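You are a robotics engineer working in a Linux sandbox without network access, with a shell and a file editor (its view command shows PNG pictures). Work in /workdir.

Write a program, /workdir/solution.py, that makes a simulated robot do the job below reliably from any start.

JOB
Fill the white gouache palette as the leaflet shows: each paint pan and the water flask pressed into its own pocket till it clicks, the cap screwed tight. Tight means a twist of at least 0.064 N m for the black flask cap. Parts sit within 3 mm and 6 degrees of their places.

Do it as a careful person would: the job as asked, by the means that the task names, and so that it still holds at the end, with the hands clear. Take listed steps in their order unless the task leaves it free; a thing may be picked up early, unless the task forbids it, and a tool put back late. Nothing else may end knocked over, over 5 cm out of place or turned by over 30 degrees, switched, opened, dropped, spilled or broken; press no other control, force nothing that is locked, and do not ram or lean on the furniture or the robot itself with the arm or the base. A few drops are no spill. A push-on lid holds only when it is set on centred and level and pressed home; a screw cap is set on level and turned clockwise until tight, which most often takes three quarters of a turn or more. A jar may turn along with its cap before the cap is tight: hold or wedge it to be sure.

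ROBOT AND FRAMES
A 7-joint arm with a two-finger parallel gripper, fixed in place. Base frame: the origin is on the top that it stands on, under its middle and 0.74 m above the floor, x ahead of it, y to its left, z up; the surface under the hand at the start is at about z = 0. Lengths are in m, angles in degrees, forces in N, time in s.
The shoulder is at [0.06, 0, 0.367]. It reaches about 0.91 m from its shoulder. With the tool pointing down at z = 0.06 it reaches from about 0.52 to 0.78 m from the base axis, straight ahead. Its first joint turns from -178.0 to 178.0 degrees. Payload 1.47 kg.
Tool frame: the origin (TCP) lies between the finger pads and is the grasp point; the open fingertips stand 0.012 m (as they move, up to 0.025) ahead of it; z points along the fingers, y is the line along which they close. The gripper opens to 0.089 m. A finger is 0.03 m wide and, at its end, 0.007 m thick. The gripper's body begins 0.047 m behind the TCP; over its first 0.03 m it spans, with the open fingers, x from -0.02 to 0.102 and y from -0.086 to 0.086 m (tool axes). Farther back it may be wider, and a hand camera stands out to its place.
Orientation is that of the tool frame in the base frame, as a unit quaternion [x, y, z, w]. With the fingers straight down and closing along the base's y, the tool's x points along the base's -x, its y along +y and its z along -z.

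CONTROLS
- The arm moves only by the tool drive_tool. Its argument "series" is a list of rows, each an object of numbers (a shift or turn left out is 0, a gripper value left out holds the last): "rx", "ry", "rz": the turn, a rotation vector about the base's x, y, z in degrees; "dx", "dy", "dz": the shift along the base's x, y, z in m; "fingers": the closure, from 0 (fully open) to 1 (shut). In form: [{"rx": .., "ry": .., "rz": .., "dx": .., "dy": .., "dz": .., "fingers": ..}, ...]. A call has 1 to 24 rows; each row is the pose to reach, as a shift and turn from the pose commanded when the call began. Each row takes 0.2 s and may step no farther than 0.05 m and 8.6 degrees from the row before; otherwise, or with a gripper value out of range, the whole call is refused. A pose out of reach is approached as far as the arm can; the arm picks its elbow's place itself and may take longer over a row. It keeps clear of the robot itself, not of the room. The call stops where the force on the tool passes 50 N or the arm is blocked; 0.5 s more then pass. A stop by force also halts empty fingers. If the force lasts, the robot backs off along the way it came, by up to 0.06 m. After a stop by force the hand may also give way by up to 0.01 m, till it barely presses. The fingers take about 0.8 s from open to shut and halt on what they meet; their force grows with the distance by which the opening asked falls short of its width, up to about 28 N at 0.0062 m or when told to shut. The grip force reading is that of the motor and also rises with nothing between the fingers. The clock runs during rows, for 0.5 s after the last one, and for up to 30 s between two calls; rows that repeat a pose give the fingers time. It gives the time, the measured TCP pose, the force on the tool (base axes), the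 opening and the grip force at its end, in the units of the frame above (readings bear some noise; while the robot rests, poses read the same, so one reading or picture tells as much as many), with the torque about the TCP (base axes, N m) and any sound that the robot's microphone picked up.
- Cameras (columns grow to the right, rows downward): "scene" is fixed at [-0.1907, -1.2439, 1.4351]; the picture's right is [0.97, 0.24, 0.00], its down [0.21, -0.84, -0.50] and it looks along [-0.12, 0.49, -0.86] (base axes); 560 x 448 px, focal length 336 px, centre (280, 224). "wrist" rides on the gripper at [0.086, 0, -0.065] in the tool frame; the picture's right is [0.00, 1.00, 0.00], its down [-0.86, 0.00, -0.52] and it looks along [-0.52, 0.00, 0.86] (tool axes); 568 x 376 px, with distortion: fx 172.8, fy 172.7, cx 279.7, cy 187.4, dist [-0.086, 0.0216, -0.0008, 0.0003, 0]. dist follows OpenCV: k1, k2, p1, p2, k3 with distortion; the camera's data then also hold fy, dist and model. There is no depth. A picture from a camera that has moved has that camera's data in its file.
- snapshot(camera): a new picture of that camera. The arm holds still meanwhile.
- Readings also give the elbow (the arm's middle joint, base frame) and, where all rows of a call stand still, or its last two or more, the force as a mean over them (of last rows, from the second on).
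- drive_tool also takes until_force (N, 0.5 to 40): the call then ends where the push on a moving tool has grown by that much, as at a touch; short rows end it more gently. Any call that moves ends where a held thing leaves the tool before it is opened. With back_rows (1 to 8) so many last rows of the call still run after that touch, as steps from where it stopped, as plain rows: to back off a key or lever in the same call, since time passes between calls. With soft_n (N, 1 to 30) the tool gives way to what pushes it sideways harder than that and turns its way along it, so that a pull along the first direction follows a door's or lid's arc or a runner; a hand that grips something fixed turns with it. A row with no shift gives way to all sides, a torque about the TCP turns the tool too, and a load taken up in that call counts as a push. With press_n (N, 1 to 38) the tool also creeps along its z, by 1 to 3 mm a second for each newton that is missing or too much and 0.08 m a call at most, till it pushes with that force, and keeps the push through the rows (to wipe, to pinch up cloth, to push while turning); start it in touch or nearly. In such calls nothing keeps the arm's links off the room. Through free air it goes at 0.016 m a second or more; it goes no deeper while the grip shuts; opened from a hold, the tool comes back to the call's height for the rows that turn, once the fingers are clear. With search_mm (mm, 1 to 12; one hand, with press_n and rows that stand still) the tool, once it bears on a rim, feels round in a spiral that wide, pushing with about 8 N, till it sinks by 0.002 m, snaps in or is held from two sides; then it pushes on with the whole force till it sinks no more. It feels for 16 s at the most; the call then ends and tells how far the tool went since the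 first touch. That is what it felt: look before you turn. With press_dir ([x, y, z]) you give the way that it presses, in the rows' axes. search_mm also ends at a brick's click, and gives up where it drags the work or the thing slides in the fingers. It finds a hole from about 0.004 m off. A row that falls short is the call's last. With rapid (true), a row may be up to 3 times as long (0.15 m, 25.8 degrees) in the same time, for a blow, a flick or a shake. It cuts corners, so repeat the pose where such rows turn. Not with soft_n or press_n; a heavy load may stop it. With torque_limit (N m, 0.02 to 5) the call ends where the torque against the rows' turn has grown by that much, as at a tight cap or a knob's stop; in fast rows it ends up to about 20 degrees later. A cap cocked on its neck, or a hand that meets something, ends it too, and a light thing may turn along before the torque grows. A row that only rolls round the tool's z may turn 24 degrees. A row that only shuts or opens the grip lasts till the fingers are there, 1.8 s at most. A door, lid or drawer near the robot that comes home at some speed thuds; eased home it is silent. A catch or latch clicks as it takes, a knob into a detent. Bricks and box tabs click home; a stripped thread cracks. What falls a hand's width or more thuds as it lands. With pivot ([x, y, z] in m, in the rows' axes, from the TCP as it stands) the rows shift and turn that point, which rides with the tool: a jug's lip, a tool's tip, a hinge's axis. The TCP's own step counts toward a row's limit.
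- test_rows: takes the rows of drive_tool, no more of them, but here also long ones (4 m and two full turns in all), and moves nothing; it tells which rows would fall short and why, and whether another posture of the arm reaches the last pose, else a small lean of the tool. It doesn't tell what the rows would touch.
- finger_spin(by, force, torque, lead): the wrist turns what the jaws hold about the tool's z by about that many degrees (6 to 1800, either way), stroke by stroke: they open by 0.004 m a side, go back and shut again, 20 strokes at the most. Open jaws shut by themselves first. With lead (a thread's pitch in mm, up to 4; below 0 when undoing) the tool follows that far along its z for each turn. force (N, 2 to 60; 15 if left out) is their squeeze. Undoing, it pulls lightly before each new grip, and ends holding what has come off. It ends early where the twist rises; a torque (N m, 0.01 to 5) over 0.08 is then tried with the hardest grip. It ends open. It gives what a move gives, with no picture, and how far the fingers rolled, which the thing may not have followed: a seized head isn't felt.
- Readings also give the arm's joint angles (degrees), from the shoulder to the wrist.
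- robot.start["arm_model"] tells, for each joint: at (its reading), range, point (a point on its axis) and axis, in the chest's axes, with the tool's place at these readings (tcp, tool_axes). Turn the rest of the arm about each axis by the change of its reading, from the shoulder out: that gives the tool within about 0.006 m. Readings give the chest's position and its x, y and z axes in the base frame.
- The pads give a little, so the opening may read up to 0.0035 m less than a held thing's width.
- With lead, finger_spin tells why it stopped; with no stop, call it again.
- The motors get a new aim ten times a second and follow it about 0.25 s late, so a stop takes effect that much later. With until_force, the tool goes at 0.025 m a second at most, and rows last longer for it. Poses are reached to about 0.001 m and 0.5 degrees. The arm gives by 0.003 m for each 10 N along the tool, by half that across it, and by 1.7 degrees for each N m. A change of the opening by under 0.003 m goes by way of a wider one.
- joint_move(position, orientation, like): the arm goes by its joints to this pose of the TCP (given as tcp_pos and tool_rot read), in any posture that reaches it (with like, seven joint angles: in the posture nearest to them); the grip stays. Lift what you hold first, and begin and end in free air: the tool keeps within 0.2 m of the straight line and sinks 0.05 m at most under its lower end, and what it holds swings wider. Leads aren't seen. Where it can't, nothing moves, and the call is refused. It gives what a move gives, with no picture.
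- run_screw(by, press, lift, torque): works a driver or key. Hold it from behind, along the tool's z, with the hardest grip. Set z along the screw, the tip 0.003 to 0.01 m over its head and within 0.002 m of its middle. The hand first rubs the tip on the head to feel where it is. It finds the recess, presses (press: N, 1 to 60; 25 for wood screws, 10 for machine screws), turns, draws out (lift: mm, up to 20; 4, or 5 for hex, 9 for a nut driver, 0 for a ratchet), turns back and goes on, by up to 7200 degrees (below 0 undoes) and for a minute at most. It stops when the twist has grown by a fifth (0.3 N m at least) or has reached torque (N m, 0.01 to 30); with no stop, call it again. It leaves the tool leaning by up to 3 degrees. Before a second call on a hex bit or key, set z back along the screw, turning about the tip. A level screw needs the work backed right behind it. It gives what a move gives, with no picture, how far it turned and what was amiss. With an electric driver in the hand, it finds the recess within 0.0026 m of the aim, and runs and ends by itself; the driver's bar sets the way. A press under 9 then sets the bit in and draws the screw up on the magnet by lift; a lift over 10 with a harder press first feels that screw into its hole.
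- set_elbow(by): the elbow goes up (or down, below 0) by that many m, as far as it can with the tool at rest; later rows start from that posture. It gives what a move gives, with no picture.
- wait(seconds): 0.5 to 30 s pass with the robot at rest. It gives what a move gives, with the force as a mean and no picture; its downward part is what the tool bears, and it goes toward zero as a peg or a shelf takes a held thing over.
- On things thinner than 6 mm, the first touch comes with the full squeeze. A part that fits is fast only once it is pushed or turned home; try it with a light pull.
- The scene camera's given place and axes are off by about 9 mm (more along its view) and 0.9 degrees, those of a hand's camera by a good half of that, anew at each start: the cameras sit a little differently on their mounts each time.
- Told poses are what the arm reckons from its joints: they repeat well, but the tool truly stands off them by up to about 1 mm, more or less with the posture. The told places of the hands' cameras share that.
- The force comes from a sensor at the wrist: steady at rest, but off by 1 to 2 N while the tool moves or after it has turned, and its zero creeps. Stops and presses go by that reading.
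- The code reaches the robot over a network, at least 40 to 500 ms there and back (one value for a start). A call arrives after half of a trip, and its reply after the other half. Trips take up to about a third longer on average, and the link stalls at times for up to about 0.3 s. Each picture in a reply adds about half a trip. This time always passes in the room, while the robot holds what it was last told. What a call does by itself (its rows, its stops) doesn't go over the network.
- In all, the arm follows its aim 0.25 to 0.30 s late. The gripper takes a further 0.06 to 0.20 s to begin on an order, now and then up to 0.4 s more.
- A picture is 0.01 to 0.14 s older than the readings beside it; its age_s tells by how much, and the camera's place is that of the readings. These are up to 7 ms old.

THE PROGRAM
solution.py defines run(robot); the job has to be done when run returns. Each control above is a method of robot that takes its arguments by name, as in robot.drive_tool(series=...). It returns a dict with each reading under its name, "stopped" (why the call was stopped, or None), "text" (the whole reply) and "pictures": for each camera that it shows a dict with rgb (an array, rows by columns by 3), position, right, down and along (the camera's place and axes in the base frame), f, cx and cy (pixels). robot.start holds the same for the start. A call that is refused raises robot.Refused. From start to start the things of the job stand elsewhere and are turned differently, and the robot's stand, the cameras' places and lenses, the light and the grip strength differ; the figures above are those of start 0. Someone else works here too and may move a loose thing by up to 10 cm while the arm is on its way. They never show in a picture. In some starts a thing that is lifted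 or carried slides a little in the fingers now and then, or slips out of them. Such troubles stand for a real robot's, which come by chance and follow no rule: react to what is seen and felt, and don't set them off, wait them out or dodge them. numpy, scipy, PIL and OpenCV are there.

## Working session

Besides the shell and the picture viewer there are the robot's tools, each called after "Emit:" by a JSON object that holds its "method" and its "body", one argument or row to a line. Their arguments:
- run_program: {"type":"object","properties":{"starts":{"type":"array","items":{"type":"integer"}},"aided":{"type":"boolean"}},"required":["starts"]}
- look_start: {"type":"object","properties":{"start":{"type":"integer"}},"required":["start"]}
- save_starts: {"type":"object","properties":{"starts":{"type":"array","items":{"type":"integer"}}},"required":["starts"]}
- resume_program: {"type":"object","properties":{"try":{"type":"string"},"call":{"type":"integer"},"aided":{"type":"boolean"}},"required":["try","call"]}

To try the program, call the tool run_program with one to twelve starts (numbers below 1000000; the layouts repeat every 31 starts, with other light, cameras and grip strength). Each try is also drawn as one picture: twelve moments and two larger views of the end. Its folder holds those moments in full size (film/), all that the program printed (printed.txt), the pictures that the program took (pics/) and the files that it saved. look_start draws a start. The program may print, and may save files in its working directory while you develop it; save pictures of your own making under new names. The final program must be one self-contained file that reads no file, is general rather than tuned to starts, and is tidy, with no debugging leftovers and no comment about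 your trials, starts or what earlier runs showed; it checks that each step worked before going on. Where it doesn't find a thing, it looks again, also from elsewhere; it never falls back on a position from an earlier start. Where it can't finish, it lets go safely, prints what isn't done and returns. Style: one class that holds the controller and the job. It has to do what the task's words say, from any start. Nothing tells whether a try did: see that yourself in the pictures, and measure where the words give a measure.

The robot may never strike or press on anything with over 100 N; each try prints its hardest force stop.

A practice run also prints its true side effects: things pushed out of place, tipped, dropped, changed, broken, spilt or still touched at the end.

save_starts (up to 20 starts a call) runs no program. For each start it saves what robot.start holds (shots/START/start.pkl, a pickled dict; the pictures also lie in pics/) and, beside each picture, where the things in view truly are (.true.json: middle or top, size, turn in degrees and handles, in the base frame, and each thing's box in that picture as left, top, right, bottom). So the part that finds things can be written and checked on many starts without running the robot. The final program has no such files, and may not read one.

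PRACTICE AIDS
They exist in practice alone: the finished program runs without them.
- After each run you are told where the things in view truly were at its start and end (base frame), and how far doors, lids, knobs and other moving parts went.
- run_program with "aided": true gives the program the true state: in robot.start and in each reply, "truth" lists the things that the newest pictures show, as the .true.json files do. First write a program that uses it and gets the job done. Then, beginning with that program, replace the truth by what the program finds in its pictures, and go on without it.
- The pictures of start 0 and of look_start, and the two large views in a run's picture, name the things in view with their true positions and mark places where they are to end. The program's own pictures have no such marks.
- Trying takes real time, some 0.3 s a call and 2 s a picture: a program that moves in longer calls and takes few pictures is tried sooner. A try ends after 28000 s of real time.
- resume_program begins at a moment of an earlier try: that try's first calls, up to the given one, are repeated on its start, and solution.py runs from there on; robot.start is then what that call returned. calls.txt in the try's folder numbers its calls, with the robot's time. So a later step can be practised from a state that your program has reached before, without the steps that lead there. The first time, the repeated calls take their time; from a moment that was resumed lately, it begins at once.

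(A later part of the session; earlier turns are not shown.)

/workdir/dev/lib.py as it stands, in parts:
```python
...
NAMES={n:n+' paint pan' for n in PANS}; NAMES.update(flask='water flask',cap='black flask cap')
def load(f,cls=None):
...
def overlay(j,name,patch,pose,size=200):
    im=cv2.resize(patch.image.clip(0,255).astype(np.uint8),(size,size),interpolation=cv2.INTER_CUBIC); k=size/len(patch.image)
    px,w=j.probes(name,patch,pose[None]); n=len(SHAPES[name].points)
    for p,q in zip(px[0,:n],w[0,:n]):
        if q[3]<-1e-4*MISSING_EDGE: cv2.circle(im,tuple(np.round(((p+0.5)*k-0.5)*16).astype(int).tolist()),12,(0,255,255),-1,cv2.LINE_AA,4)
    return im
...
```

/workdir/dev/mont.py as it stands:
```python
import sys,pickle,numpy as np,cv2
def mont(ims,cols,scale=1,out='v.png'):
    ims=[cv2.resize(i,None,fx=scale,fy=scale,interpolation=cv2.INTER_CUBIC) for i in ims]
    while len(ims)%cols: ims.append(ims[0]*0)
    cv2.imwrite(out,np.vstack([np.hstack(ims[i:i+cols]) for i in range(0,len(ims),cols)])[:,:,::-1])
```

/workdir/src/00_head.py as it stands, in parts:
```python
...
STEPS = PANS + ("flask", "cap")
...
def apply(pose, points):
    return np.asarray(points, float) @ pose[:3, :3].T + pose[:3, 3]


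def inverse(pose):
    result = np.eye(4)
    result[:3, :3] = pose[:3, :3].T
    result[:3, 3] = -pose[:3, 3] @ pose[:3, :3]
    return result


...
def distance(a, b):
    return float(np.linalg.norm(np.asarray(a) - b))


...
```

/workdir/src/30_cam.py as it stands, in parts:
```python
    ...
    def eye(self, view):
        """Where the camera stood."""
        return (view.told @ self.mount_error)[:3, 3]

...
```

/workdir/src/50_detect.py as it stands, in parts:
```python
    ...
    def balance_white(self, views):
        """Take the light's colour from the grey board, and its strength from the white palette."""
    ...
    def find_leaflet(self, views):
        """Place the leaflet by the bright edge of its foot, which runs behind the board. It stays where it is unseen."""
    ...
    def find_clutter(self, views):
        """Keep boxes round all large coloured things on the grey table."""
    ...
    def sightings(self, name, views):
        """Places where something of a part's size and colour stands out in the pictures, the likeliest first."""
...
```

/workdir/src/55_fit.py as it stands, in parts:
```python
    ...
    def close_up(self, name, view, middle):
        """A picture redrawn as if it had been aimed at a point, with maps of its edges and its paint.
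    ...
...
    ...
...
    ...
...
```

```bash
        strongest = cv2.GaussianBlur(cv2.dilate(strength, np.ones((int(3 * pixel) | 1,) * 2)), (0, 0), pixel)
        edges = -doubled / strength / (strongest + 0.5)
        paint = self.likeness(name, image) if name in PANS else np.zeros_like(grey)
        sharp = np.dstack([edges.real, edges.imag, paint, np.ones_like(grey)]).astype(np.float32)
        maps = {blur: cv2.GaussianBlur(sharp, (0, 0), blur / CELL) * np.float32([np.hypot(1, blur / 0.0012)] * 2 + [1, 1])
                for blur in (0.0012, 0.0008, 0.0004)}
        return SimpleNamespace(camera=camera, scale=depth / CELL, middle=(len(grey) - 1) / 2, maps={0: sharp, **maps},
                               image=image)

    def probes(self, name, close_up, poses):
        """For each pose, the pixels of a close-up to probe and the weights to give its maps there."""
        model = SHAPES[name]
        seen = inverse(close_up.camera) @ poses
        axes, origins = seen[:, :3, :3].transpose(0, 2, 1), seen[:, None, :3, 3]
        eyes = -(axes @ origins.transpose(0, 2, 1))[..., 0]

        def facing(points, normals):
            return (eyes @ normals.T - (points * normals).sum(axis=1)) / np.linalg.norm(eyes, axis=1, keepdims=True)

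        left, right = facing(model.points, model.left), facing(model.points, model.right)
        shown = np.where(left * right < 0, 1.0, np.clip(np.minimum(left, right) / 0.3, 0.0, 1.0) * ~model.soft)
        for middle, half in model.solids:
            shown *= ~hidden(model.points, eyes, middle, half)
        steps = model.steps @ axes
        way = steps[..., 0] + 1j * steps[..., 1]
        length = np.abs(way) + 1e-9
        doubled = way ** 2 / length * shown
        area = np.maximum(facing(model.spots, model.areas), 0.0) * PAINT_WORTH
        weights = np.concatenate([np.dstack([doubled.real, doubled.imag, 0 * length, -MISSING_EDGE * length * shown]),
                                  np.dstack([0 * area, 0 * area, area, -0.4 * area])], axis=1)
        local = np.vstack([model.points, model.spots]) @ axes + origins
        pixels = local[..., :2] / local[..., 2:] * close_up.scale + close_up.middle
        return pixels.astype(np.float32), weights.astype(np.float32)

    def agreement(self, name, close_ups, poses, blur):
        """How well each pose explains the close-ups."""
        total = 0.0
        for close_up in close_ups:
            pixels, weights = self.probes(name, close_up, poses)
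            total += np.einsum("pnm,pnm->p", cv2.remap(close_up.maps[blur], pixels, None, cv2.INTER_LINEAR), weights)
        return total / len(close_ups)

    def quality(self, name, close_ups, pose):
        """The least share, over the close-ups, of the edges and of the paint that show where a pose puts them."""
        shares = []
        for close_up in close_ups:
            pixels, weights = self.probes(name, close_up, pose[None])
            found = (cv2.remap(close_up.maps[0], pixels, None, cv2.INTER_LINEAR) * weights).sum(axis=(0, 1))
            length, area = np.hypot(weights[..., 0], weights[..., 1]).sum(), weights[..., 2].sum()
            shares.append(((found[0] + found[1]) / length, (found[2] + 1e-3) / (area + 1e-3)))
        return np.mean(shares, axis=0)

    def attitudes(self, name):
        """Orientations that a part may rest in: upright, leaning, on a side or upside down."""
        rests = [turn(), turn(x=180), turn(x=90), turn(y=90)]
        rests += [turn(z=way) @ turn(x=lean) @ turn(z=-way) for way in range(0, 180, 45) for lean in (25, 45)]
        rests += [turn(z=way) @ turn(x=lean) @ turn(z=-way) for way in (0, 90) for lean in (68, 112, 155)]
        if name == "cap":
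            rests = [turn(x=lean) for lean in (0, 22, 40, 90, 155, 180)]
        return np.array([turn(z=yaw) @ rest for rest in rests
                         for yaw in range(0, 360 if abs(rest[2, 2]) < 0.99 else 180, 15)])

    def depth_below(self, name, poses):
        """How far a part reaches below its middle."""
        upward = np.abs(poses[..., 2, :3])
        if name == "cap":
            return HALF[name][0] * np.hypot(upward[..., 0], upward[..., 1]) + HALF[name][2] * upward[..., 2]
        return upward @ HALF[name]

    def first_guesses(self, name, close_ups, middle):
        """The best place near a point for each attitude, with the part on the table, the board or the palette."""
        poses = self.attitudes(name)
        poses[:, :3, 3] = middle
        offsets = np.array(list(itertools.product(np.arange(-0.0175, 0.018, 0.0025), repeat=3)))
        totals, span = 0.0, 14
        for close_up in close_ups:
            pixels, weights = self.probes(name, close_up, poses)
            maps = cv2.resize(close_up.maps[0.0012], None, fx=0.25, fy=0.25, interpolation=cv2.INTER_AREA)
            column, row = np.moveaxis(np.clip(np.round((pixels - 1.5) / 4).astype(int), 0, len(maps) - 1), -1, 0)
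            drawn = np.zeros((len(poses), *maps.shape), np.float32)
            np.add.at(drawn, (np.arange(len(poses))[:, None], row, column), weights)
            windows = sliding_window_view(np.pad(maps, ((span, span), (span, span), (0, 0))), maps.shape)
            scores = drawn.reshape(len(poses), -1) @ windows.reshape((2 * span + 1) ** 2, -1).T
            moved = np.clip(np.round(offsets @ close_up.camera[:3, :2] / (4 * CELL)).astype(int), -span, span) + span
            totals = totals + scores[:, moved[:, 1] * (2 * span + 1) + moved[:, 0]]
        foot = middle[2] + offsets[:, 2] - self.depth_below(name, poses)[:, None]
        totals[(foot < -0.006) | (foot > 0.036)] = -1.0
        poses[:, :3, 3] += offsets[totals.argmax(axis=1)]
        return poses[np.argsort(-totals.max(axis=1))]

    def climb(self, name, close_ups, poses, schedule, freedom=np.eye(6)):
        """Improve poses by random steps along the rows of freedom (shift, turn), and return the best.

        The schedule tells how many poses to keep, the size of the steps, the blur and the number of rounds.
        """
        for keep, step, blur, rounds in schedule:
            poses = poses[:keep]
            for _ in range(rounds):
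                moves = self.random.normal(size=(20, len(freedom))) @ freedom * step / np.sqrt(len(freedom))
                moves = np.vstack([np.zeros(6), moves, -moves])
                turns = Rotation.from_rotvec(moves[:, 3:] * 1.5 / np.linalg.norm(HALF[name])).as_matrix()
                trials = np.repeat(poses[:, None], len(moves), axis=1)
                trials[..., :3, :3] = turns @ trials[..., :3, :3]
                trials[..., :3, 3] += moves[:, :3]
                scores = self.agreement(name, close_ups, trials.reshape(-1, 4, 4), blur).reshape(len(poses), -1)
                poses = trials[np.arange(len(poses)), scores.argmax(axis=1)]
            poses = poses[np.argsort(-scores.max(axis=1))]
        return poses[0]

    def fit_near(self, name, views, pose, freedom):
        """The pose that fits best within a few millimetres of one expected, or None if the part is not there."""
        close_ups = [self.close_up(name, view, pose[:3, 3]) for view in views]
        pose = self.climb(name, close_ups, pose[None], FINE_FIT, freedom)
        edges, paint = self.quality(name, close_ups, pose)
        self.note("   near", name, round(edges, 2), round(paint, 2))
        return pose if edges > LEAST_EDGES and paint > LEAST_PAINT else None

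    def fit_anew(self, name, views, middle):
        """The part's pose in any attitude near a point, and how clearly it shows; one that lies flat is set level."""
        close_ups = [self.close_up(name, view, middle) for view in views]
        pose = self.climb(name, close_ups, self.first_guesses(name, close_ups, middle), BROAD_FIT + FINE_FIT)
        upward = pose[:3, np.abs(pose[2, :3]).argmax()]
        upward = upward * np.sign(upward[2])
        if name == "cap" and abs(pose[2, 2]) < 0.7:
            upward = unit(UP - pose[:3, 2] * pose[2, 2])
        if angle_between(upward, UP) < 8.0:
            level = placed(turn(*unit(np.cross(upward, UP)) * angle_between(upward, UP)) @ pose, pose[:3, 3])
            pose = self.climb(name, close_ups, level[None], FINE_FIT, np.eye(6)[[0, 1, 2, 5]])
        edges, paint = self.quality(name, close_ups, pose)
        return pose, edges * (paint > LEAST_PAINT), (edges, paint)

    def views_of(self, name, views, place):
        """Up to three pictures that show a place clearly, from near by and from different sides."""
        chosen, obstacles, size = [], self.obstacles(skip=name), np.linalg.norm(HALF[name])
        outline = place + 0.7 * size * np.vstack([np.eye(3), -np.eye(3)])
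        for view in sorted(views, key=lambda view: distance(self.eye(view), place)):
            way = self.eye(view) - place
            if (self.in_sight(view, self.project(view, outline)).all() and angle_between(way, UP) < 60.0
                    and not self.blocked(self.eye(view), place, 0.5 * size, obstacles)
                    and all(angle_between(way, self.eye(other) - place) > 12.0 for other in chosen)):
                chosen.append(view)
        return chosen[:3]

    def identify(self, name, views, expected=()):
        """Look for a part in the pictures, first at the expected places. Tells whether it was found."""
        def places():
            yield from expected
            yield from self.sightings(name, views)[:4]

        best = (LEAST_EDGES, None)
        for place in places():
            chosen = self.views_of(name, views, place)
            if chosen:
                pose, clearness, q = self.fit_anew(name, chosen, place)
                self.note("   fit", name, len(chosen), np.round(q, 2), (apply(inverse(self.palette), pose[:3, 3]) * 1000).round(), round(angle_between(pose[:3, 2], UP)))
                if clearness > best[0] and self.is_vacant(name, pose[:3, 3]):
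                    best = (clearness, pose)
                if best[0] > SURE_EDGES:
                    break
        self.parts.pop(name, None)
        if best[1] is not None:
            self.parts[name] = best[1]
            self.last_seen[name] = best[1][:3, 3]
        return best[1] is not None
E
python - <<'E'
p='/workdir/src/00_head.py'; s=open(p).read()
s=s.replace("SEARCH_MIDDLE, SEARCH_HALF = -0.045, (0.51, 0.27)\n","WORK_AREA = (0.54, 0.33)\n")
s=s.replace("CELL, MISSING_EDGE, PAINT_WORTH = 0.0004, 0.15, 150.0\n","""CELL, MISSING_EDGE, PAINT_WORTH = 0.0004, 0.15, 150.0
LEAST_EDGES, SURE_EDGES, LEAST_PAINT = 0.25, 0.4, 0.4
BROAD_FIT = [(24, 0.0025, 0.0008, 3), (12, 0.0015, 0.0004, 4)]
FINE_FIT = [(6, 0.001, 0.0004, 3), (4, 0.0007, 0, 4), (2, 0.0004, 0, 7), (1, 0.0002, 0, 6)]
""")
s=s.replace("from scipy.ndimage","from numpy.lib.stride_tricks import sliding_window_view\nfrom scipy.ndimage")
open(p,'w').write(s)
p='/workdir/dev/lib.py'; s=open(p).read()
s=s.replace("j.clutter=[];","j.clutter=[]; j.clutter_map=None; j.last_seen={}; j.failed_grasps=[];").replace("*MISS","*MISSING_EDGE")
open(p,'w').write(s)
E
cat > dev/t_detect.py <<'E'
exec(open('dev/lib.py').read())
import time
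for f in FILES:
    j,vs,T=load(f); V=j.views; j.balance_white(V); T=V[-1].truth; t0=time.time(); o=[]
    j.find_leaflet(V); j.find_clutter(V); t1=time.time()
    L=inverse(j.palette)@j.leaflet; t=T['gouache set leaflet']; c=apply(inverse(j.palette),t['centre'])
    print(f[14:-10],'leaflet',(L[:2,3]*1e3).round(),round(np.degrees(np.arctan2(L[1,0],L[0,0])),1),'true',(c[:2]*1e3-[0,96]).round(),round(wrap(t['yaw']-np.degrees(np.arctan2(j.palette[1,0],j.palette[0,0])))),'clutter',[((apply(inverse(j.palette),p[:3,3])[:2]*1e3).round().tolist(),(h[:2]*1e3).round().tolist()) for p,h,_ in j.clutter[::2]],round(t1-t0,1))
    for n in STEPS:
        log=[]; j.note=lambda *a: log.append(a)
        ok=j.identify(n,V)
        if not ok: o.append(f'{n} MISS {log}'); continue
        e,dt,dy=errors(j.parts[n],T[NAMES[n]],n)
        o.append(f"{n[:3]} {log[-1][3][0]:.2f}/{log[-1][3][1]:.2f} {np.linalg.norm(e):.1f}mm"+(f' T{dt:.0f} Y{dy:.0f}' if max(abs(dt),abs(dy))>5 else '')+(f' {[(l[2],l[3].tolist(),l[4].tolist()) for l in log]}' if len(log)>1 else ''))
    print('    ',' | '.join(o),round(time.time()-t1,1))
E
python dev/t_detect.py
```

```text
010_start1 leaflet [  0. 170.] 0.0 true [  1. 167.] 0 clutter [([490.0, 203.0], [122.0, 50.0])] 0.3
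     yel 0.65/0.91 1.3mm | ora 0.64/0.90 2.8mm | red 0.53/0.93 3.5mm | blu 0.65/0.90 0.6mm | gre 0.49/0.76 1.1mm | bro 0.47/0.88 0.9mm | fla 0.61/1.00 1.1mm | cap 0.47/1.00 0.8mm T138 Y0 4.9
010_start10 leaflet [  0. 170.] -0.0 true [ -0. 166.] 0 clutter [([-460.0, 168.0], [148.0, 80.0])] 0.2
     yel 0.60/0.91 1.2mm | ora 0.65/0.84 0.8mm | red 0.62/0.88 1.4mm | blu 0.54/0.85 1.4mm | gre 0.45/0.84 1.3mm | bro 0.50/0.83 0.5mm | fla 0.26/1.00 283.9mm [(2, [0.2800000011920929, 1.0], [26.0, 176.0, 38.0]), (3, [0.36000001430511475, 1.0], [95.0, 8.0, 15.0]), (3, [0.25999999046325684, 1.0], [-94.0, 34.0, 16.0])] | cap 0.52/1.00 3.5mm T180 Y0 8.0
010_start12 leaflet [ -2. 170.] 0.0 true [ -0. 166.] 0 clutter [([490.0, 160.0], [80.0, 50.0]), ([-460.0, 173.0], [158.0, 80.0])] 0.3
     yel 0.65/0.73 1.6mm T11 Y1 | ora 0.59/0.74 1.9mm | red 0.56/0.83 0.9mm | blu 0.57/0.99 2.3mm | gre 0.46/0.83 1.2mm | bro 0.47/0.76 3.0mm | fla 0.62/1.00 1.2mm | cap 0.76/1.00 0.6mm 5.3
010_start13 leaflet [ 30. 174.] 0.5 true [ 27. 169.] 0 clutter [([493.0, 195.0], [83.0, 44.0]), ([-460.0, 175.0], [155.0, 80.0])] 0.2
     yel 0.63/0.86 2.4mm T10 Y-1 | ora 0.60/0.89 1.9mm | red 0.56/0.89 1.4mm | blu 0.50/0.79 1.3mm | gre 0.52/0.83 0.8mm | bro 0.43/0.78 695.7mm T32 Y70 | fla 0.62/1.00 0.9mm | cap 0.54/1.00 8.5mm T134 Y0 4.7
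010_start15 leaflet [ 95. 158.] 3.5 true [ 85. 155.] 3 clutter [([-462.0, 72.0], [52.0, 78.0])] 0.2
     yel 0.65/0.91 1.1mm | ora 0.60/0.82 0.6mm | red 0.62/0.81 0.8mm | blu 0.48/0.90 2.3mm | gre 0.59/0.84 0.8mm | bro 0.53/0.96 0.9mm | fla 0.53/1.00 1.0mm | cap 0.77/1.00 2.1mm 4.5
010_start16 leaflet [ 86. 172.] -2.5 true [ 89. 168.] -2 clutter [([490.0, 173.0], [50.0, 98.0]), ([-450.0, 57.0], [42.0, 70.0])] 0.2
     yel 0.64/0.91 1.9mm | ora 0.54/0.80 1.3mm | red 0.60/0.86 1.6mm | blu 0.52/0.94 3.0mm | gre 0.62/0.93 3.5mm T28 Y-1 | bro 0.52/0.84 13.2mm | fla 0.63/1.00 1.5mm | cap 0.53/1.00 2.4mm T120 Y0 4.4
010_start18 leaflet [-32. 160.] -3.0 true [-29. 158.] -3 clutter [([-460.0, 165.0], [145.0, 80.0])] 0.2
     yel 0.67/0.91 1.9mm | ora 0.60/0.87 1.3mm | red 0.61/0.92 1.9mm | blu 0.49/0.87 3.4mm | gre 0.57/0.67 18.1mm T49 Y6 | bro 0.48/0.83 3.2mm | fla 0.55/1.00 1.9mm | cap 0.67/1.00 1.5mm 4.6
010_start2 leaflet [-48. 162.] 0.0 true [-50. 158.] 0 clutter [([488.0, 188.0], [108.0, 52.0]), ([-463.0, 133.0], [112.0, 78.0])] 0.2
     yel 0.65/0.97 1.0mm | ora 0.56/0.94 1.8mm | red 0.53/0.84 1.4mm | blu 0.64/0.93 1.0mm | gre 0.45/0.85 2.4mm | bro 0.52/0.86 1.1mm | fla 0.54/1.00 1.4mm [(3, [0.3499999940395355, 1.0], [102.0, 39.0, 21.0]), (2, [0.5400000214576721, 1.0], [324.0, -129.0, 31.0])] | cap 0.70/1.00 1.0mm 5.9
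010_start23 leaflet [  0. 170.] 0.0 true [ -0. 166.] 0 clutter [([-460.0, 172.0], [152.0, 80.0])] 0.3
     yel 0.63/0.91 1.1mm | ora 0.55/0.95 1.5mm | red 0.68/0.98 1.0mm | blu 0.59/0.95 1.1mm | gre 0.55/0.71 1.2mm | bro 0.60/0.95 0.8mm | fla 0.57/1.00 1.0mm | cap 0.54/1.00 0.9mm 5.3
010_start9 leaflet [-29. 160.] 1.0 true [-31. 155.] 0 clutter [([488.0, 153.0], [72.0, 52.0])] 0.3
     yel 0.66/0.89 1.6mm | ora 0.62/0.92 1.2mm | red 0.62/0.88 1.5mm | blu 0.56/0.89 1.2mm | gre 0.47/0.76 1.2mm | bro 0.51/0.54 9.9mm T21 Y-4 | fla 0.69/1.00 3.0mm | cap 0.59/1.00 13.8mm T152 Y0 3.7
009_start14 leaflet [-35. 169.] 1.0 true [-45. 169.] 1 clutter [([490.0, 112.0], [42.0, 50.0]), ([-455.0, 140.0], [145.0, 85.0])] 0.3
     yel 0.62/0.92 5.8mm | ora 0.55/0.92 7.6mm | red 0.54/0.88 6.1mm | blu 0.50/0.95 5.5mm | gre 0.51/0.63 5.9mm | bro 0.44/0.82 2.7mm | fla 0.30/1.00 12.7mm [(3, [0.3799999952316284, 1.0], [-51.0, -176.0, 12.0]), (2, [0.25999999046325684, 1.0], [110.0, -41.0, 29.0]), (3, [0.2800000011920929, 1.0], [-117.0, 178.0, 20.0]), (1, [0.30000001192092896, 1.0], [208.0, 290.0, 20.0])] | cap 0.45/1.00 3.7mm 7.6
009_start22 leaflet [ -4. 158.] -1.5 true [ -5. 156.] -2 clutter [([488.0, 183.0], [108.0, 52.0]), ([-463.0, 160.0], [77.0, 145.0])] 0.2
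     yel 0.60/0.84 1.8mm | ora 0.57/0.68 0.6mm | red 0.57/0.65 0.9mm | blu 0.59/0.92 1.3mm | gre 0.50/0.52 4.6mm T8 Y0 | bro 0.48/0.73 3.3mm | fla 0.50/1.00 2.0mm | cap 0.56/1.00 1.5mm T180 Y0 3.7
009_start24 leaflet [-29. 167.] -2.5 true [-27. 163.] -3 clutter [([490.0, 178.0], [50.0, 103.0]), ([-453.0, 155.0], [135.0, 88.0])] 0.2
     yel 0.63/0.74 1.5mm | ora 0.58/0.82 1.1mm | red 0.57/0.90 1.8mm | blu 0.54/0.87 1.4mm | gre 0.45/0.54 0.2mm T8 Y-2 | bro 0.52/0.91 0.5mm | fla 0.57/1.00 1.1mm | cap 0.51/1.00 1.1mm T180 Y0 4.7
```

```bash
cd /workdir && cat > dev/t_case.py <<'E'
exec(open('dev/lib.py').read())
ims=[]
for s,n in (('010_start13','brown'),('010_start16','brown'),('010_start18','green'),('010_start9','brown'),('010_start10','flask'),('010_start9','cap'),('010_start13','cap'),('010_start16','green')):
    j,vs,T=load(f'runs/{s}/shots.pkl'); V=j.views; j.balance_white(V); T=V[-1].truth; j.find_leaflet(V); j.find_clutter(V)
    for m in STEPS[:STEPS.index(n)]: j.identify(m,V)
    c=np.array(T[NAMES[n]]['centre']); S=j.sightings(n,V)
    print(s,n,(apply(inverse(j.palette),c)*1e3).round(),[(apply(inverse(j.palette),p)[:2]*1e3).round().tolist() for p in S[:4]])
    p=S[0]; ch=j.views_of(n,V,p); print('   views',len(ch),[round(distance(j.eye(v),p),2) for v in ch], 'true views',len(j.views_of(n,V,c)))
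    if not ch: p=c; ch=j.views_of(n,V,p) or V[-3:]
    pose,cl,q=j.fit_anew(n,ch,p); o=[]
    for v in ch:
        cu=j.close_up(n,v,p); o.append(overlay(j,n,cu,pose,220))
    ims+=(o+[o[0]*0]*3)[:3]
mont(ims,6,1)
E
python dev/t_case.py
```

```text
010_start13 brown [-256.   13.   16.] [[444.0, 81.0], [-258.0, 12.0], [75.0, 60.0], [72.0, -60.0]]
   views 1 [0.4] true views 3
010_start16 brown [-307.   82.   16.] [[-312.0, 84.0], [540.0, 156.0], [72.0, 60.0], [-132.0, -3.0]]
   views 1 [0.32] true views 1
010_start18 green [229. 103.  16.] [[231.0, 105.0]]
   views 1 [0.29] true views 1
010_start9 brown [-210.  118.   16.] [[-210.0, 120.0], [516.0, 276.0], [75.0, 60.0], [-129.0, -30.0]]
   views 2 [0.29, 0.4] true views 2
010_start10 flask [369.  80.  15.] [[345.0, 69.0], [36.0, 165.0], [102.0, 33.0], [-105.0, 33.0]]
   views 0 [] true views 0
010_start9 cap [348. -74.   8.] [[351.0, -75.0], [510.0, 63.0], [417.0, 96.0], [456.0, 237.0]]
   views 1 [0.27] true views 1
010_start13 cap [321.  -9.  13.] [[315.0, -9.0], [417.0, 93.0], [-288.0, 15.0], [-450.0, -156.0]]
   views 1 [0.3] true views 1
010_start16 green [ 352. -127.    7.] [[354.0, -129.0], [-540.0, 66.0]]
   views 1 [0.27] true views 1
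```

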